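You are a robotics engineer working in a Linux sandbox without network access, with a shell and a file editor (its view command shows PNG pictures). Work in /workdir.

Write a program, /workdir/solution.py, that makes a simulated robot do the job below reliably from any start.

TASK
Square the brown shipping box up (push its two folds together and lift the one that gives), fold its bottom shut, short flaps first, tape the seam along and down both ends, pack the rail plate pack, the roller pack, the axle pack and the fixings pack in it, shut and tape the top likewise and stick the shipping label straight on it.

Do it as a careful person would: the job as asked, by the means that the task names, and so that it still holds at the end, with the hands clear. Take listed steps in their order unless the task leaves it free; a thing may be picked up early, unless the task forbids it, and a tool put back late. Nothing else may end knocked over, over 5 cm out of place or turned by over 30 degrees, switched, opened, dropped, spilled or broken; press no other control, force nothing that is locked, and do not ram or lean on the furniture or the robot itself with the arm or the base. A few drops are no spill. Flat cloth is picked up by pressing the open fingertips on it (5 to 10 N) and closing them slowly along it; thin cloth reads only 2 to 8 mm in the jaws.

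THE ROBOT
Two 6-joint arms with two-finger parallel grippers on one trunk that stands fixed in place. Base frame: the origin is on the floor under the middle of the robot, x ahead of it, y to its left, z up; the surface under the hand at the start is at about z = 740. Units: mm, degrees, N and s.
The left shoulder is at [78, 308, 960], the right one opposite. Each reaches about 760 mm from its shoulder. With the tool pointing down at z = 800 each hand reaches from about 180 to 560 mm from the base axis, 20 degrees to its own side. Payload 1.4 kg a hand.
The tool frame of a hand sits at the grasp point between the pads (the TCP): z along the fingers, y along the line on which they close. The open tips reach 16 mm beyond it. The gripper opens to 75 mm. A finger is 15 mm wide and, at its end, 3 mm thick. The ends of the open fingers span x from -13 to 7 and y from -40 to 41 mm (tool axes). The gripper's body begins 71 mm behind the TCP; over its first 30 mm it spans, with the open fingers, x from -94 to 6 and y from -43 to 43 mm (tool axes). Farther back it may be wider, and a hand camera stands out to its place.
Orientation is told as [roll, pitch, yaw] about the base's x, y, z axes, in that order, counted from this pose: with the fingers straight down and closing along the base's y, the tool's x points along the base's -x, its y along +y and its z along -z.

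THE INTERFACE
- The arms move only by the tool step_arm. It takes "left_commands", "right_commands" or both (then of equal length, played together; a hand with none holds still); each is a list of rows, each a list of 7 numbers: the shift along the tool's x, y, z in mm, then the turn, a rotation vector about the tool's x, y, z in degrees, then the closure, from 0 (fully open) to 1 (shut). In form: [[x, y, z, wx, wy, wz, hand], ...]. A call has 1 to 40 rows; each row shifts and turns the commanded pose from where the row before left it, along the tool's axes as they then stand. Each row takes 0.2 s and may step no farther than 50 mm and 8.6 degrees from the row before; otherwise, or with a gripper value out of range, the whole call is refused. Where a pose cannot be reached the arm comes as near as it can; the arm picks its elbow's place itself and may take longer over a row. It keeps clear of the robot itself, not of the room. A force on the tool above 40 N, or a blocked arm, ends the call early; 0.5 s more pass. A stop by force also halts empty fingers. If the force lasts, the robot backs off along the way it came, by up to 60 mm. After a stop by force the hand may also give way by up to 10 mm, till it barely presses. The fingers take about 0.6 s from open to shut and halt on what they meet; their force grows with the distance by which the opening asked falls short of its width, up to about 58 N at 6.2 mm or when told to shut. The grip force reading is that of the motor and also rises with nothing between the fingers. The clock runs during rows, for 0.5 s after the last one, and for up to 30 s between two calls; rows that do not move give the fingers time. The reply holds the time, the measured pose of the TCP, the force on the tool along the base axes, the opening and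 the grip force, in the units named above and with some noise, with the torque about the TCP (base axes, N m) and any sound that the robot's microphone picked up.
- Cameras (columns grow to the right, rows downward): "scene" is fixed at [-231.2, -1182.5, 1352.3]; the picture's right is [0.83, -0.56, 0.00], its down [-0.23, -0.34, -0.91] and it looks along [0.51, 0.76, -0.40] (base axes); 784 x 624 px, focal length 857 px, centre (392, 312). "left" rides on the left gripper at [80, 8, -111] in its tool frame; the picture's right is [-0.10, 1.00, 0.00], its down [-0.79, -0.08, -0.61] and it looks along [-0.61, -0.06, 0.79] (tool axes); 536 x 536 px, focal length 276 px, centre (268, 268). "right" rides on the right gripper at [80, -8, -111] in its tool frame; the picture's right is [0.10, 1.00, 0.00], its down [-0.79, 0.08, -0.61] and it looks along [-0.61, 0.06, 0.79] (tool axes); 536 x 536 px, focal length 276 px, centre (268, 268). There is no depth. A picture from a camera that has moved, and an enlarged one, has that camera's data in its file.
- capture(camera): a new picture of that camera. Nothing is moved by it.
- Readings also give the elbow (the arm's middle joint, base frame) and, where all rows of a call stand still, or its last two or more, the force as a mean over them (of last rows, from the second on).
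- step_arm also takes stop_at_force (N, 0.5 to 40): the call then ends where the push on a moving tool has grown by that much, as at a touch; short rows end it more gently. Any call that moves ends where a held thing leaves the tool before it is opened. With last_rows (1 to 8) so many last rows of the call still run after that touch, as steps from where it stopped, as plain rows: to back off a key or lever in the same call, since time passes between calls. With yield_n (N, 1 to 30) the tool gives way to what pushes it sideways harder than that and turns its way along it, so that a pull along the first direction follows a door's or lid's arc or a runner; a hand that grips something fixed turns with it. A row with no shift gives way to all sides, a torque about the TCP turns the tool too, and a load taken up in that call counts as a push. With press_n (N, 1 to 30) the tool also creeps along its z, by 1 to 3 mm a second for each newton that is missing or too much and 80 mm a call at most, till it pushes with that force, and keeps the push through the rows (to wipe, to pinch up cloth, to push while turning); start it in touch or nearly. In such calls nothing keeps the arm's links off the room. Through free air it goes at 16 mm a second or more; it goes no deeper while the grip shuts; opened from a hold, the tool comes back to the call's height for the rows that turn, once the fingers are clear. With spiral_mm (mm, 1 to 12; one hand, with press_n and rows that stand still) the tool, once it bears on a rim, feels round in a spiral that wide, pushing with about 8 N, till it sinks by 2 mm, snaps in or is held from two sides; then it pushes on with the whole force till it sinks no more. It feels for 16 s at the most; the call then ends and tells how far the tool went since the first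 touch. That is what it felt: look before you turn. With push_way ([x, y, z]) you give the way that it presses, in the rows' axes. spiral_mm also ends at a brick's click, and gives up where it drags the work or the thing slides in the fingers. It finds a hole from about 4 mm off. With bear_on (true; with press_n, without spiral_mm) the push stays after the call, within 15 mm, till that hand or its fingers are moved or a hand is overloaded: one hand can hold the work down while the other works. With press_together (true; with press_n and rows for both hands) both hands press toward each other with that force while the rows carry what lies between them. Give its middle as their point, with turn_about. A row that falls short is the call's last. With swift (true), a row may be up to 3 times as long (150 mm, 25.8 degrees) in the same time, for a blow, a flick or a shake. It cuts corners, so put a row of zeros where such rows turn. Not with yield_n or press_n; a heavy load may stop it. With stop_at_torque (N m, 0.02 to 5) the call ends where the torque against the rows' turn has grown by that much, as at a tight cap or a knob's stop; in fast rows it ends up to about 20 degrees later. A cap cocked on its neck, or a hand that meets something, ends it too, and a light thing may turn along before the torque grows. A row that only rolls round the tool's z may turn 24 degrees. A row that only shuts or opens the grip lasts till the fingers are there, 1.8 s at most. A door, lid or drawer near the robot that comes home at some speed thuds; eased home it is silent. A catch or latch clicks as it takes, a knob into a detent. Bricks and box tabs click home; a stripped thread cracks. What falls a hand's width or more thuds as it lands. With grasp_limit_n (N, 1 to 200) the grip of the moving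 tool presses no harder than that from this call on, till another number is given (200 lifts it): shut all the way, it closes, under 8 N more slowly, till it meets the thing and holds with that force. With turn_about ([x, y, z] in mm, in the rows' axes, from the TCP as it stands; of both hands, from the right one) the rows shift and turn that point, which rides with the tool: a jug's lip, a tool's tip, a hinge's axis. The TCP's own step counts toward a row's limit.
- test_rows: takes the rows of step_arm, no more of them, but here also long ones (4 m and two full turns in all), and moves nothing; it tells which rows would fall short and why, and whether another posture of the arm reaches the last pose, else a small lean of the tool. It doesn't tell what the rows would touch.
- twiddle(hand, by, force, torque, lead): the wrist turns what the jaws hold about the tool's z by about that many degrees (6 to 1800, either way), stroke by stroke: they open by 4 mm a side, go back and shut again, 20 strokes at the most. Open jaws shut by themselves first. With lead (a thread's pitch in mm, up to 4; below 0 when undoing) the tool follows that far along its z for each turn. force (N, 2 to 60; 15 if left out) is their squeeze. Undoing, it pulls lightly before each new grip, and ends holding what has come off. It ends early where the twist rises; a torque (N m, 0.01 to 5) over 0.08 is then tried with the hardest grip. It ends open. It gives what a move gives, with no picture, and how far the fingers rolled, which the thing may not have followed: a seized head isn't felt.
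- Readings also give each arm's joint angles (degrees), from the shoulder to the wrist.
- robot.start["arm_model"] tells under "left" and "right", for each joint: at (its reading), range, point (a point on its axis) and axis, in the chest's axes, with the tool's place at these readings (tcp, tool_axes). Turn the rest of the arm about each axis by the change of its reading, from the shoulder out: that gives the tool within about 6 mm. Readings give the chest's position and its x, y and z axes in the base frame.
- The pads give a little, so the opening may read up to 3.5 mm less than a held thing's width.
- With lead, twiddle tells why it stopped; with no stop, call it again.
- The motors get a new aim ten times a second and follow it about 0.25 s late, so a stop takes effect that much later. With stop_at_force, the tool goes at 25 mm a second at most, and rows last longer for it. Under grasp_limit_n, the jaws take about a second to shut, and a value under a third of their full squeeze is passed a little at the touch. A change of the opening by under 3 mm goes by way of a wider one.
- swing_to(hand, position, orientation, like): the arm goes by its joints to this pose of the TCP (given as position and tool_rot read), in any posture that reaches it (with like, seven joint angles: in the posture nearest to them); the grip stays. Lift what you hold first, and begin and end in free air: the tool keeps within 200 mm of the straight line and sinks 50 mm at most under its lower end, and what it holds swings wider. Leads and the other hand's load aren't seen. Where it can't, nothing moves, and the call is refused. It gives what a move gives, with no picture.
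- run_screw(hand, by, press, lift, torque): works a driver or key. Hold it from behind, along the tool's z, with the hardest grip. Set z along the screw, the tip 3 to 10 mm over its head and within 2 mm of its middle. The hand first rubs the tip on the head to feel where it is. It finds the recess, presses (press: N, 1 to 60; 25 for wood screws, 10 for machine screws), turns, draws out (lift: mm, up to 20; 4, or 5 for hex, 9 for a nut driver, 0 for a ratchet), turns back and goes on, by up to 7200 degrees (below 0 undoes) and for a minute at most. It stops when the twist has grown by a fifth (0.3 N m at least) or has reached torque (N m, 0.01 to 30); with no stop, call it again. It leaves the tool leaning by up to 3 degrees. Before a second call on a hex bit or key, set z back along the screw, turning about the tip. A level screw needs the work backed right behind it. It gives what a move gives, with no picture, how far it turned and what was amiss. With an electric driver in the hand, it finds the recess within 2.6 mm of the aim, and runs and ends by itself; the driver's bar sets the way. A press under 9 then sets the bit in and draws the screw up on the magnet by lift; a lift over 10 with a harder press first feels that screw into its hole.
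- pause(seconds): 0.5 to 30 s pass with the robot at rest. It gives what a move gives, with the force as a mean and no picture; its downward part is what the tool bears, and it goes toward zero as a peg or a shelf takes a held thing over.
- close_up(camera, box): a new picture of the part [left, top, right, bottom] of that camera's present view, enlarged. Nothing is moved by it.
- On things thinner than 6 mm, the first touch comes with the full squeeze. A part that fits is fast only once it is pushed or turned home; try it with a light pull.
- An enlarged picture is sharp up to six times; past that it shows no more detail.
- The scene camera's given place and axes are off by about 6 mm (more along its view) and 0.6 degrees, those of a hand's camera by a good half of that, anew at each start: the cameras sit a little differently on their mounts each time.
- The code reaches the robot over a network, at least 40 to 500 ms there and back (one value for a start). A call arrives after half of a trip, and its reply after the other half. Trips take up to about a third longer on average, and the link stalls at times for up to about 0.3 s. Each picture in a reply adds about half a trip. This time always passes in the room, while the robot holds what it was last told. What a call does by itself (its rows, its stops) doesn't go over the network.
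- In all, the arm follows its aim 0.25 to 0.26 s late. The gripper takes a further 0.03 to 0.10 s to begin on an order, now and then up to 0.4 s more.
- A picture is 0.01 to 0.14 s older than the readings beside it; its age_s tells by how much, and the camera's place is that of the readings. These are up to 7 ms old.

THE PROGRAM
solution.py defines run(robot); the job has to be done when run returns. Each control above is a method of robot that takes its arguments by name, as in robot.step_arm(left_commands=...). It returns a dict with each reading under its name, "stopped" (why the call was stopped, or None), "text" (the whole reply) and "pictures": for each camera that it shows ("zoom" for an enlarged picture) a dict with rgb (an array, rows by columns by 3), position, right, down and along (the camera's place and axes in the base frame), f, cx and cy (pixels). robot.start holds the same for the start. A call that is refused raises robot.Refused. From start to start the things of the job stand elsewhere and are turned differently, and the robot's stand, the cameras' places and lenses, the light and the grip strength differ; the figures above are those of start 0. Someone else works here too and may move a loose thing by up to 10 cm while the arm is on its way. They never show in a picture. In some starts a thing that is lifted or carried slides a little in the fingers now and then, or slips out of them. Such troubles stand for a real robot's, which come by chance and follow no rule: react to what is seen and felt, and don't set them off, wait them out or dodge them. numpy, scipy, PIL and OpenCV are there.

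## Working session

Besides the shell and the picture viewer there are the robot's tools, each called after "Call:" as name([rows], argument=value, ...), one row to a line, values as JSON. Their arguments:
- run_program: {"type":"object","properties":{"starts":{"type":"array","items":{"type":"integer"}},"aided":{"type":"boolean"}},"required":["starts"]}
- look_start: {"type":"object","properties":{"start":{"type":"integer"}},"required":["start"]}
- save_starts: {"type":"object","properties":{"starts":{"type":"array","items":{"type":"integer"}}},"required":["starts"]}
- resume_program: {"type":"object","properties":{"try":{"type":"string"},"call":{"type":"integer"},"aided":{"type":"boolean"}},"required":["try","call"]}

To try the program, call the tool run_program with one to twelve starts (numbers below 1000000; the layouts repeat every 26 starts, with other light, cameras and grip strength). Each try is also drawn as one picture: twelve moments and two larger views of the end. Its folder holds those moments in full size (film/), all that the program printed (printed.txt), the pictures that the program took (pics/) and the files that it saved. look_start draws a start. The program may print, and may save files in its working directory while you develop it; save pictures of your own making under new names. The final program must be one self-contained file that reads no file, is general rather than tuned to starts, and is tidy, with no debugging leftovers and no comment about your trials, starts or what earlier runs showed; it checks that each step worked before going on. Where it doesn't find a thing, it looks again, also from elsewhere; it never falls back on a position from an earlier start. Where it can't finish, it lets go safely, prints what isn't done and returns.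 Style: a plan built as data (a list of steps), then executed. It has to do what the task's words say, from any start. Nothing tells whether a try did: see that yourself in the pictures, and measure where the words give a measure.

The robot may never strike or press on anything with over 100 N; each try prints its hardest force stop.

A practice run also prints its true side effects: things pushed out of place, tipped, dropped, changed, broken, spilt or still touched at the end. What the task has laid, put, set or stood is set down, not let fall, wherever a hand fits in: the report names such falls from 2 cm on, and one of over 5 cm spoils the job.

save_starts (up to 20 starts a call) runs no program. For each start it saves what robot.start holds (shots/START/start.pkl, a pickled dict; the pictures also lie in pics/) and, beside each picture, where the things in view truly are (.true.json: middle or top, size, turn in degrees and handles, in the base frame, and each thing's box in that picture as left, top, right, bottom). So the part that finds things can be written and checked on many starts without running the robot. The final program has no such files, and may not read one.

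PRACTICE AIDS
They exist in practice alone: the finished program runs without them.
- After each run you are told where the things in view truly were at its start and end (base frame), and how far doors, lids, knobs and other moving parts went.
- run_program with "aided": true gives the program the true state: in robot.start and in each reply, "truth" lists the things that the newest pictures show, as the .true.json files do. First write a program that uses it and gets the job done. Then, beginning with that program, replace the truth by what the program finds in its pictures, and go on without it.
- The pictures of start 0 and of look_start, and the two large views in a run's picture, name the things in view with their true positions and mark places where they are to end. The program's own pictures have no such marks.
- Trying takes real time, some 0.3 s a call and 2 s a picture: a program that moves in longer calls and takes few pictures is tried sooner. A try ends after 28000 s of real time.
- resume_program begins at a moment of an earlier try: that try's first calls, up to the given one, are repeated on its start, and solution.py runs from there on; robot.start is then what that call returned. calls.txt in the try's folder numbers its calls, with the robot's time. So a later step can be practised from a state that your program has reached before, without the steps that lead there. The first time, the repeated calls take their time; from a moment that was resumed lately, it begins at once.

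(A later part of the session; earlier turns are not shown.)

View /workdir/tmp/m1.png

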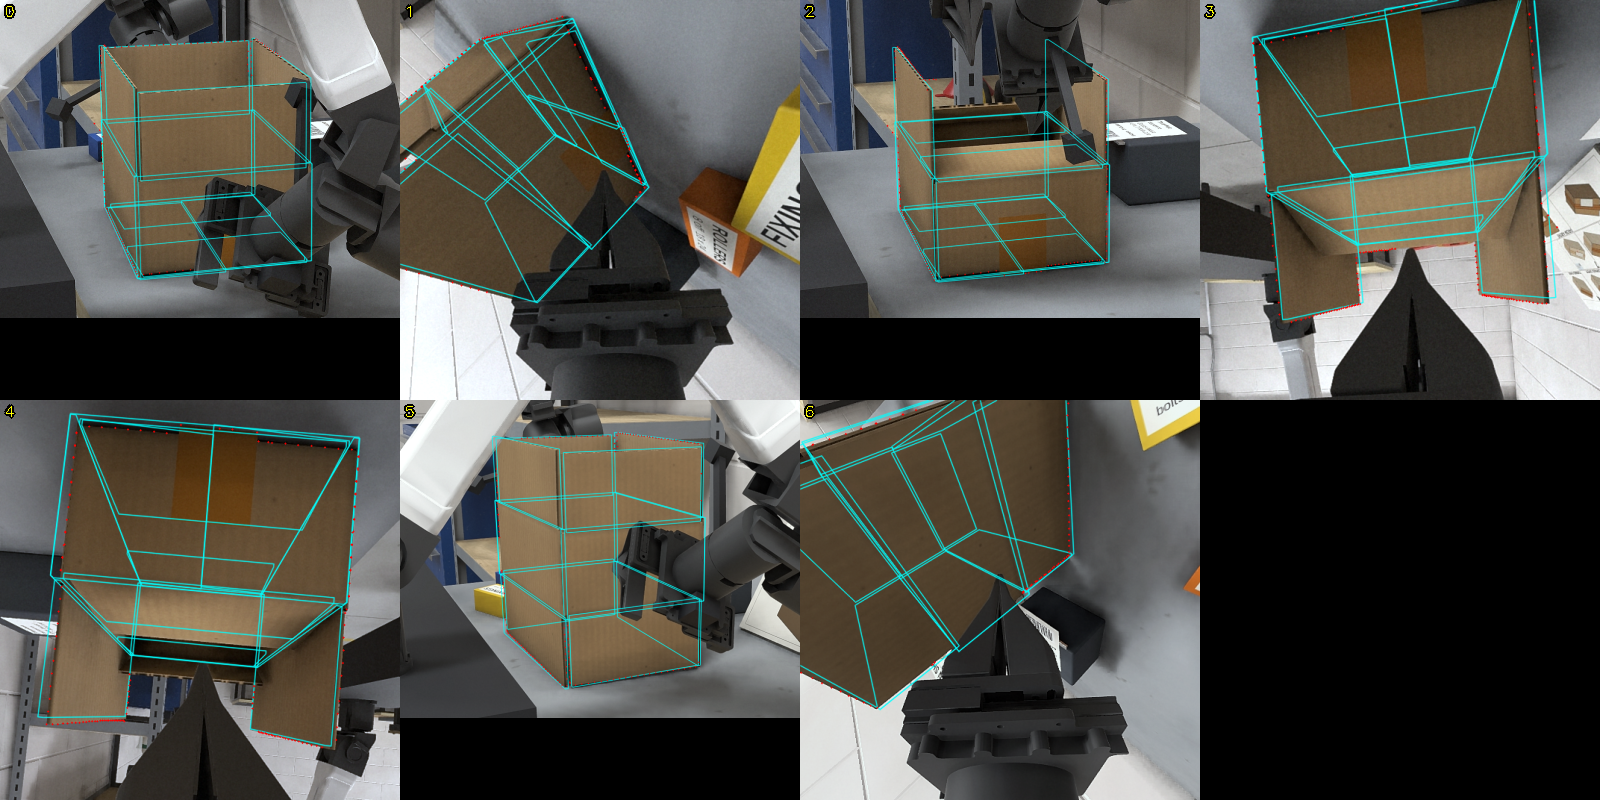

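```bash
cd /workdir && ls && wc -l src/*
```

```text
dev
pics
runs
shots
solution.py
src
src_old
src_v1
src_v2
src_v3
start0
tmp
   120 src/a_geom.py
   184 src/b_body.py
   206 src/c_rig.py
   105 src/d_things.py
   191 src/e_sight.py
   108 src/f_eyes.py
   120 src/g_find.py
    96 src/h_look.py
   155 src/j_packs.py
   103 src/k_square.py
   117 src/l_carry.py
   130 src/m_flaps.py
   215 src/n_tape.py
   108 src/o_label.py
    92 src/z_plan.py
  2050 total
```

```bash
cd /workdir && cat src/a_geom.py src/b_body.py src/c_rig.py
```

```text
import itertools
import math

import cv2
import numpy as np
from scipy.optimize import least_squares
from scipy.spatial.transform import Rotation

# ---------------------------------------------------------------- geometry
# Poses are 4 x 4 matrices in the base frame; lengths are mm, angles degrees.

SIDES = ("left", "right")
TABLE = 740.0
EX, EY, EZ = np.eye(3)
TOOL_DOWN = np.diag([-1.0, 1.0, -1.0])


def vec(*values):
    return np.array(values, float)


def norm(v):
    return math.hypot(*v)


def unit(v):
    return np.asarray(v, float) / max(norm(v), 1e-9)


def sin(angle):
    return math.sin(math.radians(angle))


def cos(angle):
    return math.cos(math.radians(angle))


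def heading(v):
    return math.degrees(math.atan2(v[1], v[0]))


def wrap(angle, period=360.0):
    return (angle + period / 2) % period - period / 2


def turn(axis, angle):
    return from_rotvec(unit(axis) * angle)


def from_rotvec(w):
    return cv2.Rodrigues(np.radians(np.asarray(w, float)))[0]


def to_rotvec(rot):
    return np.degrees(Rotation.from_matrix(rot).as_rotvec())


def pose(point=(0, 0, 0), rot=None):
    m = np.eye(4)
    m[:3, 3] = point
    if rot is not None:
        m[:3, :3] = rot
    return m


def small_pose(six):
    return pose(six[:3], from_rotvec(six[3:]))


def flat_pose(x, y, z, yaw):
    return pose((x, y, z), turn(EZ, yaw))


def inverse(m):
    return pose(-m[:3, :3].T @ m[:3, 3], m[:3, :3].T)


def apply(m, points):
    return np.asarray(points, float) @ m[:3, :3].T + m[:3, 3]


def shifted(m, by):
    return pose(m[:3, 3] + by, m[:3, :3])


def blend(a, b, share):
    w = to_rotvec(a[:3, :3].T @ b[:3, :3])
    return pose(a[:3, 3] + share * (b[:3, 3] - a[:3, 3]), a[:3, :3] @ from_rotvec(share * w))


def gap(a, b):
    """Distance and angle between two poses."""
    return norm(a[:3, 3] - b[:3, 3]), norm(to_rotvec(a[:3, :3].T @ b[:3, :3]))


def strayed(a, b, distance, angle):
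    return bool(np.any(np.greater(gap(a, b), (distance, angle))))


def tool_axes(along, closing):
    """Tool orientation with the fingers along one direction, closing as nearly as can be along another."""
    z = unit(along)
    y = unit(np.asarray(closing, float) - np.dot(closing, z) * z)
    return np.column_stack([np.cross(y, z), y, z])


def pointing(lean_x, lean_y, roll):
    """Tool pointing down and toward +x and +y by two angles; at roll 0 it closes along x with its camera toward -y."""
    along = unit((math.tan(math.radians(lean_x)), math.tan(math.radians(lean_y)), -1))
    return turn(along, -roll) @ tool_axes(along, -EX)


def level(v):
    return vec(v[0], v[1], 0)


def ramp(value, at, gives):
    return float(np.interp(value, at, gives))


# ---------------------------------------------------------------- the arms
# Joints: base, shoulder, elbow, wrist pitch, wrist yaw, roll; both arms are counted in the same sense.

ARM_BASE = {"left": vec(60, 300, 960), "right": vec(60, -300, 960)}
SHOULDER_OUT, UPPER_ARM, FOREARM, FOREARM_RISE, WRIST_LINK = 20.0, 264.0, 245.0, 60.0, 74.0
WRIST_IN_TOOL = vec(-44.0, 0.0, -166.3)
TIP = vec(-1, 0, 16)
JOINT_LOW = vec(-148, -88, 31, -88, -88, -118)  # with a straighter elbow the force readings run wild
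JOINT_HIGH = vec(148, 118, 175, 88, 88, 118)
JOINT_ZERO = vec(0, 0, 90, 0, 0, 0)
ARM_CHAIN = [(vec(0, 0, 0), EZ), (vec(SHOULDER_OUT, 0, 0), EY), (vec(0, 0, UPPER_ARM), EY),
             (vec(FOREARM, 0, FOREARM_RISE), EY), (vec(WRIST_LINK, 0, 0), EZ), (vec(0, 0, 0), EX)]
TOOL_ON_WRIST = pose((166.3, 0, -44.0), np.array([[0, 0, 1.0], [0, 1, 0], [-1, 0, 0]]))
GIVE = np.degrees(1 / vec(80, 80, 80, 10, 10, 10))  # degrees per N m by which a joint trails its command
MOST_LEAD = 88.0  # an arm that trails its command by much more counts as blocked
FLEX = vec(0, 0.09, 0.04, 0.85, 0.85, 0.85)  # degrees per N m by which a link bends, unseen by the readings
USUAL_ERRORS = vec(0, -0.4, 0.2, *np.zeros(7), -1, *np.zeros(7))

# An arm is a set of balls: x, y, z in the tool frame, and radius.
FINGER_BALLS = np.array([(3, 1, 13, 3), (-6, 1, 13, 3), (2, 2, -5, 5), (-22, 2, -5, 5), (0, 6, -25, 8),
                         (-42, 5, -25, 8), (-3, 13, -46, 11), (-48, 13, -46, 11), (-86, 4, -46, 9)], float)
HAND_BALLS = np.array([(-44, 0, -90, 35), (-44, 0, -128, 33), (-44, 0, -166, 37), (-20, 35, -66, 16),
                       (-20, -35, -66, 16), (-68, 35, -66, 16), (-68, -35, -66, 16), (88, 0, -120, 19),
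                       (55, 0, -110, 9), (20, 0, -100, 9)], float)
FINGER_COUNT = 2 * len(FINGER_BALLS)
HAND_COUNT = FINGER_COUNT + len(HAND_BALLS)
ARM_COUNT = HAND_COUNT + 12


def solve_joints(tool):
    """Joint angles for a tool pose, given from the arm's base, and how far the arm is from full stretch."""
    wrist = apply(tool, WRIST_IN_TOOL)
    base = heading(wrist)
    plane = turn(EZ, base)
    along = plane.T @ tool[:3, 2]
    yaw = math.degrees(math.asin(min(1.0, max(-1.0, along[1]))))
    dip = wrap(heading((along[0], -along[2])) - 45) + 45
    out = math.hypot(wrist[0], wrist[1]) - SHOULDER_OUT - WRIST_LINK * cos(dip)
    up = wrist[2] + WRIST_LINK * sin(dip)
    span, fore = math.hypot(out, up), math.hypot(FOREARM, FOREARM_RISE)
    used = min(max(span, 20.0), UPPER_ARM + fore - 0.01)
    inner = math.degrees(math.acos((UPPER_ARM ** 2 + used ** 2 - fore ** 2) / (2 * UPPER_ARM * used)))
    shoulder = heading((up, out)) - inner
    fore_dip = heading((FOREARM, FOREARM_RISE)) - heading(vec(out, up) - UPPER_ARM * vec(sin(shoulder), cos(shoulder)))
    roll_frame = (plane @ turn(EY, dip) @ turn(EZ, yaw)).T @ tool[:3, 1]
    joints = vec(base, shoulder, 90 + fore_dip - shoulder, dip - fore_dip, yaw, heading(roll_frame[1:]))
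    return joints, UPPER_ARM + fore - span


def chain(base, joints):
    """Tool pose, and a point and the direction of each joint's axis."""
    m, points, axes = base, [], []
    for (offset, axis), angle in zip(ARM_CHAIN, joints - JOINT_ZERO):
        m = m @ pose(offset, from_rotvec(axis * angle))
        points.append(m[:3, 3])
        axes.append(m[:3, :3] @ axis)
    return m @ TOOL_ON_WRIST, np.array(points), np.array(axes)


def torques(points, axes, at, force):
    """Torque (N m) about each joint of a force that acts at a point."""
    return np.sum(np.cross(at - points, force) * axes, axis=1) / 1000


def sag(joints):
    """How far the links bend under their own weight."""
    tool, points, axes = chain(np.eye(4), joints)
    masses = [(6, 7, apply(tool, (-38, 0, -95))), (4, 4, points[4]), (3, 6.5, points[3]), (2, 11.5, points[2])]
    total = np.zeros(6)
    for count, weight, at in masses:
        arm = at - points[:count]
        total[:count] += weight * (arm[:, 0] * axes[:count, 1] - arm[:, 1] * axes[:count, 0]) / 1000
    return FLEX * total


class Load:
    """What a hand holds. The grip is the tool's pose in the thing's frame, in which its centre and balls are given too."""

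    def __init__(self, name=None, grip=np.eye(4), weight=0.0, centre=(0, 0, 0), balls=()):
        self.name, self.grip, self.weight = name, grip, weight
        self.centre, self.balls = apply(inverse(grip), centre), moved_balls(inverse(grip), np.reshape(balls, (-1, 4)))


class Arm:
    """One arm. Its errors are: six joint offsets, the shift and tilt of its base, and those of its camera."""

    def __init__(self, side):
        self.side, self.outward = side, -1.0 if side == "left" else 1.0
        self.opening, self.load = 75.0, Load()
        self.set_errors(USUAL_ERRORS)

    def set_errors(self, errors):
        self.errors = errors
        self.base = pose(ARM_BASE[self.side]) @ small_pose(errors[6:12])

    def joints(self, tool):
        return solve_joints(inverse(self.base) @ tool)[0]

    def tool(self, joints):
        return chain(self.base, joints)[0]

    def true_pose(self, read):
        joints = solve_joints(shifted(read, -ARM_BASE[self.side]))[0] + self.errors[:6]
        return self.tool(joints + sag(joints))

    def read_pose(self, true):
        joints = self.joints(true)
        return chain(pose(ARM_BASE[self.side]), np.clip(joints - sag(joints) - self.errors[:6], JOINT_LOW, JOINT_HIGH))[0]

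    def strain(self, tool, force, at):
        """The joint angles at a pose, and their torques when a point of the tool exerts a force."""
        joints = self.joints(tool)
        _, points, axes = chain(self.base, joints)
        return joints, torques(points, axes, apply(tool, at), np.asarray(force, float))

    def pressing(self, tool, force, at=TIP):
        """The pose to ask for so that the soft arm, standing at the tool pose, exerts a force with one of its points."""
        joints, torque = self.strain(tool, force, at)
        lead = GIVE * torque
        return self.tool(joints + lead / max(1.0, gap(tool, self.tool(joints + lead))[0] / MOST_LEAD))

    def against_load(self, tool, give):
        """The pose that results where each joint yields to lifting the load by so many degrees per N m."""
        if not self.load.weight:
            return tool
        joints, torque = self.strain(tool, self.load.weight * EZ, self.load.centre)
        return self.tool(joints + give * torque)

    def shape(self, tool, opening=None):
        """The balls of the arm (fingers, hand, links, load), and the room left to its limits and to itself."""
        joints, slack = solve_joints(inverse(self.base) @ tool)
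        _, points, axes = chain(self.base, joints)
        shoulder, elbow, pitch, wrist = points[1:5]
        finger = FINGER_BALLS + (0, (self.opening if opening is None else opening) / 2, 0, 0)
        hand = np.vstack([np.stack([finger, finger * (1, -1, 1, 1)], axis=1).reshape(-1, 4), HAND_BALLS])
        bend = elbow + turn(axes[1], joints[1] + joints[2] - 90) @ EZ * FOREARM_RISE
        links = [(*(wrist + 55 * axes[4]), 34), (*(wrist + 82 * axes[4]), 35), (*pitch, 42)]
        links += [(*(pitch + share * (bend - pitch)), 34) for share in (0.25, 0.5, 0.75, 1.0)]
        links += [(*(elbow + share * (shoulder - elbow)), radius)
                  for share, radius in ((0, 50), (0.3, 38), (0.55, 38), (0.8, 40), (1, 50))]
        balls = np.vstack([moved_balls(tool, hand), links, moved_balls(tool, self.load.balls)])
        carried = np.delete(balls, np.s_[HAND_COUNT:ARM_COUNT], axis=0)
        read = joints - self.errors[:6]
        spare = min(np.delete(read - JOINT_LOW, 2).min(), np.min(JOINT_HIGH - read), slack / 2 - 2, between(carried, np.array(links[-4:])) - 10)
        return balls, float(spare)


# ---------------------------------------------------------------- room
# Everything that is not an arm is a block: a pose and three half sizes.

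def moved_balls(frame, balls):
    return np.column_stack([apply(frame, balls[:, :3]), balls[:, 3]])


def between(some, others):
    """Room between two sets of balls."""
    return float(np.min(np.linalg.norm(some[:, None, :3] - others[:, :3], axis=2) - some[:, 3:] - others[:, 3]))


def block(frame, low, high):
    low, high = vec(*low), vec(*high)
    return frame @ pose((low + high) / 2), (high - low) / 2


def speckle(solid):
    """Balls of no size all over a block."""
    frame, half = solid
    grid = np.stack(np.meshgrid(*[np.linspace(-size, size, int(size / 13) + 2) for size in half], 0), axis=-1).reshape(-1, 4)
    return moved_balls(frame, grid[np.any(np.abs(grid[:, :3]) > half - 0.01, axis=1)])


def clearances(balls, blocks):
    """Room between each ball and the nearest block; below zero inside one."""
    if not blocks:
        return np.full(len(balls), 999.0)
    frames, halves = np.array([b[0] for b in blocks]), np.array([b[1] for b in blocks])
    beyond = np.abs((balls[None, :, :3] - frames[:, None, :3, 3]) @ frames[:, :3, :3]) - halves[:, None]
    return (np.linalg.norm(np.maximum(beyond, 0), axis=2) + np.minimum(beyond.max(axis=2), 0)).min(axis=0) - balls[:, 3]


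TABLE_BLOCK = block(np.eye(4), (-300, -1500, 0), (1500, 1500, TABLE))
STAND_BLOCKS = [block(np.eye(4), (-400, -450, 0), (115, 450, 860)), block(np.eye(4), (-60, -35, 0), (15, 35, 1700))]


# ---------------------------------------------------------------- moving

class Trouble(Exception):
    """A step did not go as it should."""


def tip_at(point, axes, at=TIP):
    """The tool pose that has these axes and puts one of the tool's points at a place."""
    return pose(np.asarray(point, float) - axes @ at, axes)


def posture_room(arm, cases, opening, enough=-1e9):
    """The least room over cases of a tool pose, blocks and maybe the other arm's balls; the fingertips may touch."""
    least = 99.0
    for tool, blocks, *others in cases:
        balls, spare = arm.shape(tool, opening)
        room = clearances(balls, blocks)
        least = min(least, 2 * spare, room[FINGER_COUNT:ARM_COUNT].min(), 2 * room[8:FINGER_COUNT].min() + 18, 4 * room[4:8].min() + 40,
                    *(between(balls, other) - 10 for other in others))
        if least < enough:
            break
    return least


def best_posture(arm, cases, spans, opening=0.0, tries=100):
    """Seeks the numbers whose cases leave an arm ample room; spans holds the least, the usual and the most of each."""
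    chance, (low, usual, high) = np.random.default_rng(0), np.array(spans, float).T

    def merit(numbers, enough=-1e9):
        oddness = 4 * norm((numbers - usual) / (high - low))
        return min(30, posture_room(arm, cases(*numbers), opening, enough + oddness)) - oddness

    found = []
    for numbers in [usual] + sorted(chance.uniform(low, high, (tries, len(low))), key=lambda seed: -merit(seed, -40))[:2]:
        best = merit(numbers)
        for spread in np.linspace(0.16, 0.01, tries):
            trial = np.clip(numbers + (high - low) * chance.normal(0, spread, len(low)) * (chance.random(len(low)) < 0.6), low, high)
            gained = merit(trial, best)
            if gained > best:
                numbers, best = trial, gained
        found.append((numbers, best))
    return max(found, key=lambda pair: pair[1])


def choose(arm, cases, spans, opening=0.0, tries=100):
    numbers, room = best_posture(arm, cases, spans, opening, tries)
    if room < -8:
        raise Trouble("the %s arm has no room for this" % arm.side)
    return numbers


class Rig:
    """Moves the arms. Poses given to it and by it are true ones; it turns them into what the motors read."""

    def __init__(self, robot):
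        self.robot, self.reply = robot, robot.pause(seconds=0.5)
        self.left, self.right = self.arms = Arm("left"), Arm("right")
        self.command, self.aim, self.squeeze = {}, {}, {}
        for arm in self.arms:
            arm.opening = self.width(arm)
            self.squeeze[arm] = self.reply[arm.side + "_finger_force"] > 8
            self.take_over(arm)

    def other(self, arm):
        return self.right if arm is self.left else self.left

    def read(self, arm):
        roll, pitch, yaw = self.reply[arm.side + "_tool_rot"]
        return pose(self.reply[arm.side + "_position"], turn(EZ, yaw) @ turn(EY, pitch) @ turn(EX, roll) @ TOOL_DOWN)

    def at(self, arm):
        return arm.against_load(arm.true_pose(self.read(arm)), -FLEX)

    def tip(self, arm):
        return apply(self.at(arm), TIP)

    def force(self, arm):
        return vec(*self.reply[arm.side + "_wrist_force"])

    def width(self, arm):
        return self.reply[arm.side + "_width"]

    def take_over(self, arm):
        self.command[arm], self.aim[arm] = self.read(arm), self.at(arm)

    def wait(self, seconds):
        self.reply = self.robot.pause(seconds=seconds)

    def rows(self, arm, poses):
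        """Rows that lead an arm through poses, and the last command."""
        before, rows = self.command[arm], []
        closure = 1.0 if self.squeeze[arm] else min(1.0, max(0.0, 1 - arm.opening / 75))
        for tool in poses:
            step = inverse(before) @ arm.read_pose(arm.against_load(tool, GIVE + FLEX))
            six = np.append(step[:3, 3], to_rotvec(step[:3, :3]))
            six /= max(1.0, norm(six[:3]) / 49.5, norm(six[3:]) / 8.5)
            rows.append([float(value) for value in six] + [closure])
            before = before @ small_pose(six)
        return rows, before

    def in_steps(self, paths, speed, spin):
        """The paths of the arms, cut into equally many rows."""
        paths = {arm: [self.aim[arm]] + (path if isinstance(path, list) else [path]) for arm, path in paths.items()}
        length = max(len(path) for path in paths.values())
        paths = {arm: path + path[-1:] * (length - len(path)) for arm, path in paths.items()}
        fine = {arm: [] for arm in paths}
        for i in range(1, length):
            gaps = np.max([gap(path[i - 1], path[i]) for path in paths.values()], axis=0)
            count = max(1, math.ceil(max(gaps / (0.2 * speed, 0.2 * spin))))
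            for arm, path in paths.items():
                fine[arm] += [blend(path[i - 1], path[i], (k + 1) / count) for k in range(count)]
        return fine

    def move(self, paths, speed=100.0, spin=30.0, rest=0, **options):
        """Leads arms along straight lines through poses; paths maps each arm to a pose or a list of them."""
        fine = {arm: path + path[-1:] * rest for arm, path in self.in_steps(paths, speed, spin).items()}
        for first in range(0, max(len(path) for path in fine.values()), 40):
            commands = {}
            for arm, path in fine.items():
                commands[arm.side + "_commands"], self.command[arm] = self.rows(arm, path[first:first + 40])
                self.aim[arm] = path[first:first + 40][-1]
            self.reply = self.robot.step_arm(**commands, **options)
            if self.reply["stopped"] or "out of reach" in self.reply["text"]:
                for arm in self.arms:
                    self.take_over(arm)
                raise Trouble(self.reply["stopped"] or "a pose was out of reach")

    def jaws(self, arm, opening, rest=2):
        arm.opening, self.squeeze[arm] = opening, False
        self.move({arm: self.aim[arm]}, rest=rest)

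    def grip(self, arm, force):
        """Shuts the jaws on something and tells their width."""
        self.squeeze[arm] = True
        self.move({arm: self.aim[arm]}, rest=4, grasp_limit_n=force)
        arm.opening = self.width(arm)
        return arm.opening

    def settle(self, arm, goal):
        """Makes up for what a free hand trails by; returns that correction, to be put before later poses."""
        trim = goal @ inverse(self.at(arm)) @ self.aim[arm] @ inverse(goal)
        if gap(trim @ goal, goal)[0] > 25:
            raise Trouble("a hand is held back by something")
        self.move({arm: trim @ goal}, speed=40, rest=1)
        return trim

    def room(self, arm, tool, blocks, others=None):
        """The least room that an arm has at a pose."""
        balls, spare = arm.shape(tool)
        room = min(4 * spare, clearances(balls, blocks).min())
        return room if others is None else min(room, between(balls, others) - 15)

    def route(self, arm, goal, blocks, margin=18.0):
        """Joint angles along a free way to a goal, or None."""
        others = self.other(arm).shape(self.at(self.other(arm)))[0]
        ends = [self.aim[arm], goal]
        rooms = [self.room(arm, end, blocks, others) for end in ends]
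        if rooms[1] < 0:
            return None

        def roomy(tool):
            room = self.room(arm, tool, blocks, others)
            return room >= margin or any(room >= there - 3 + 0.15 * np.dot(gap(tool, end), (1, 2)) for end, there in zip(ends, rooms))

        def spread(a, b):
            return [a + (b - a) * share for share in np.linspace(0, 1, int(np.max(np.abs(b - a) * (3, 3, 3, 2, 2, 1)) / 7) + 2)[1:]]

        def free(a, b):
            points = spread(a, b)
            return all(roomy(arm.tool(joints)) for joints in points[::-4] + points)

        trees = [[[arm.joints(end)]] for end in ends]
        chance = np.random.default_rng(0)
        for attempt in range(-1, 240):
            side = attempt % 2
            way = trees[side][0]
            if attempt >= 0:
                way = trees[side][0 if attempt < 8 else chance.integers(len(trees[side]))]
                tool = arm.tool(way[-1])
                if attempt < 8:
                    step = arm.joints(shifted(tool, (60 * EZ, 130 * EZ, -70 * tool[:3, 2], 200 * EZ - 60 * EX)[attempt // 2]))
                else:
                    step = way[-1] + chance.uniform(0, 0.6) * (trees[1 - side][0][0] - way[-1]) + chance.normal(0, 18, 6) - (0, 10, 0, 0, 0, 0)
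                if not free(way[-1], step):
                    continue
                way = way + [step]
                trees[side].append(way)
            for rest in sorted(trees[1 - side], key=lambda other: norm(other[-1] - way[-1]))[:3]:
                if free(way[-1], rest[-1]):
                    whole = rest + way[::-1] if side else way + rest[::-1]
                    return whole[:1] + [joints for a, b in zip(whole, whole[1:]) for joints in spread(a, b)]
        return None

    def travel(self, arm, goal, blocks, opening=None):
        """Takes one arm through free air to a pose."""
        if opening is not None:
            arm.opening, self.squeeze[arm] = opening, False
        way = self.route(arm, goal, blocks) or self.route(arm, goal, blocks, margin=6.0)
        if way is None:
            raise Trouble("there is no free way for the %s arm" % arm.side)
        poses, row = [arm.tool(joints) for joints in way], (32, 6.5) if arm.load.weight else (46, 8)
        marks = np.cumsum([0] + [max(np.divide(gap(a, b), row)) + 1e-6 for a, b in zip(poses, poses[1:])])
        stops = np.append(np.linspace(0, marks[-1], math.ceil(marks[-1]) + 1)[1:-1], (max(0, marks[-1] - 0.3), marks[-1]))
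        self.move({arm: [arm.tool(vec(*(np.interp(stop, marks, angles) for angles in np.transpose(way)))) for stop in stops]}, 247, 42.4, rest=1)
```

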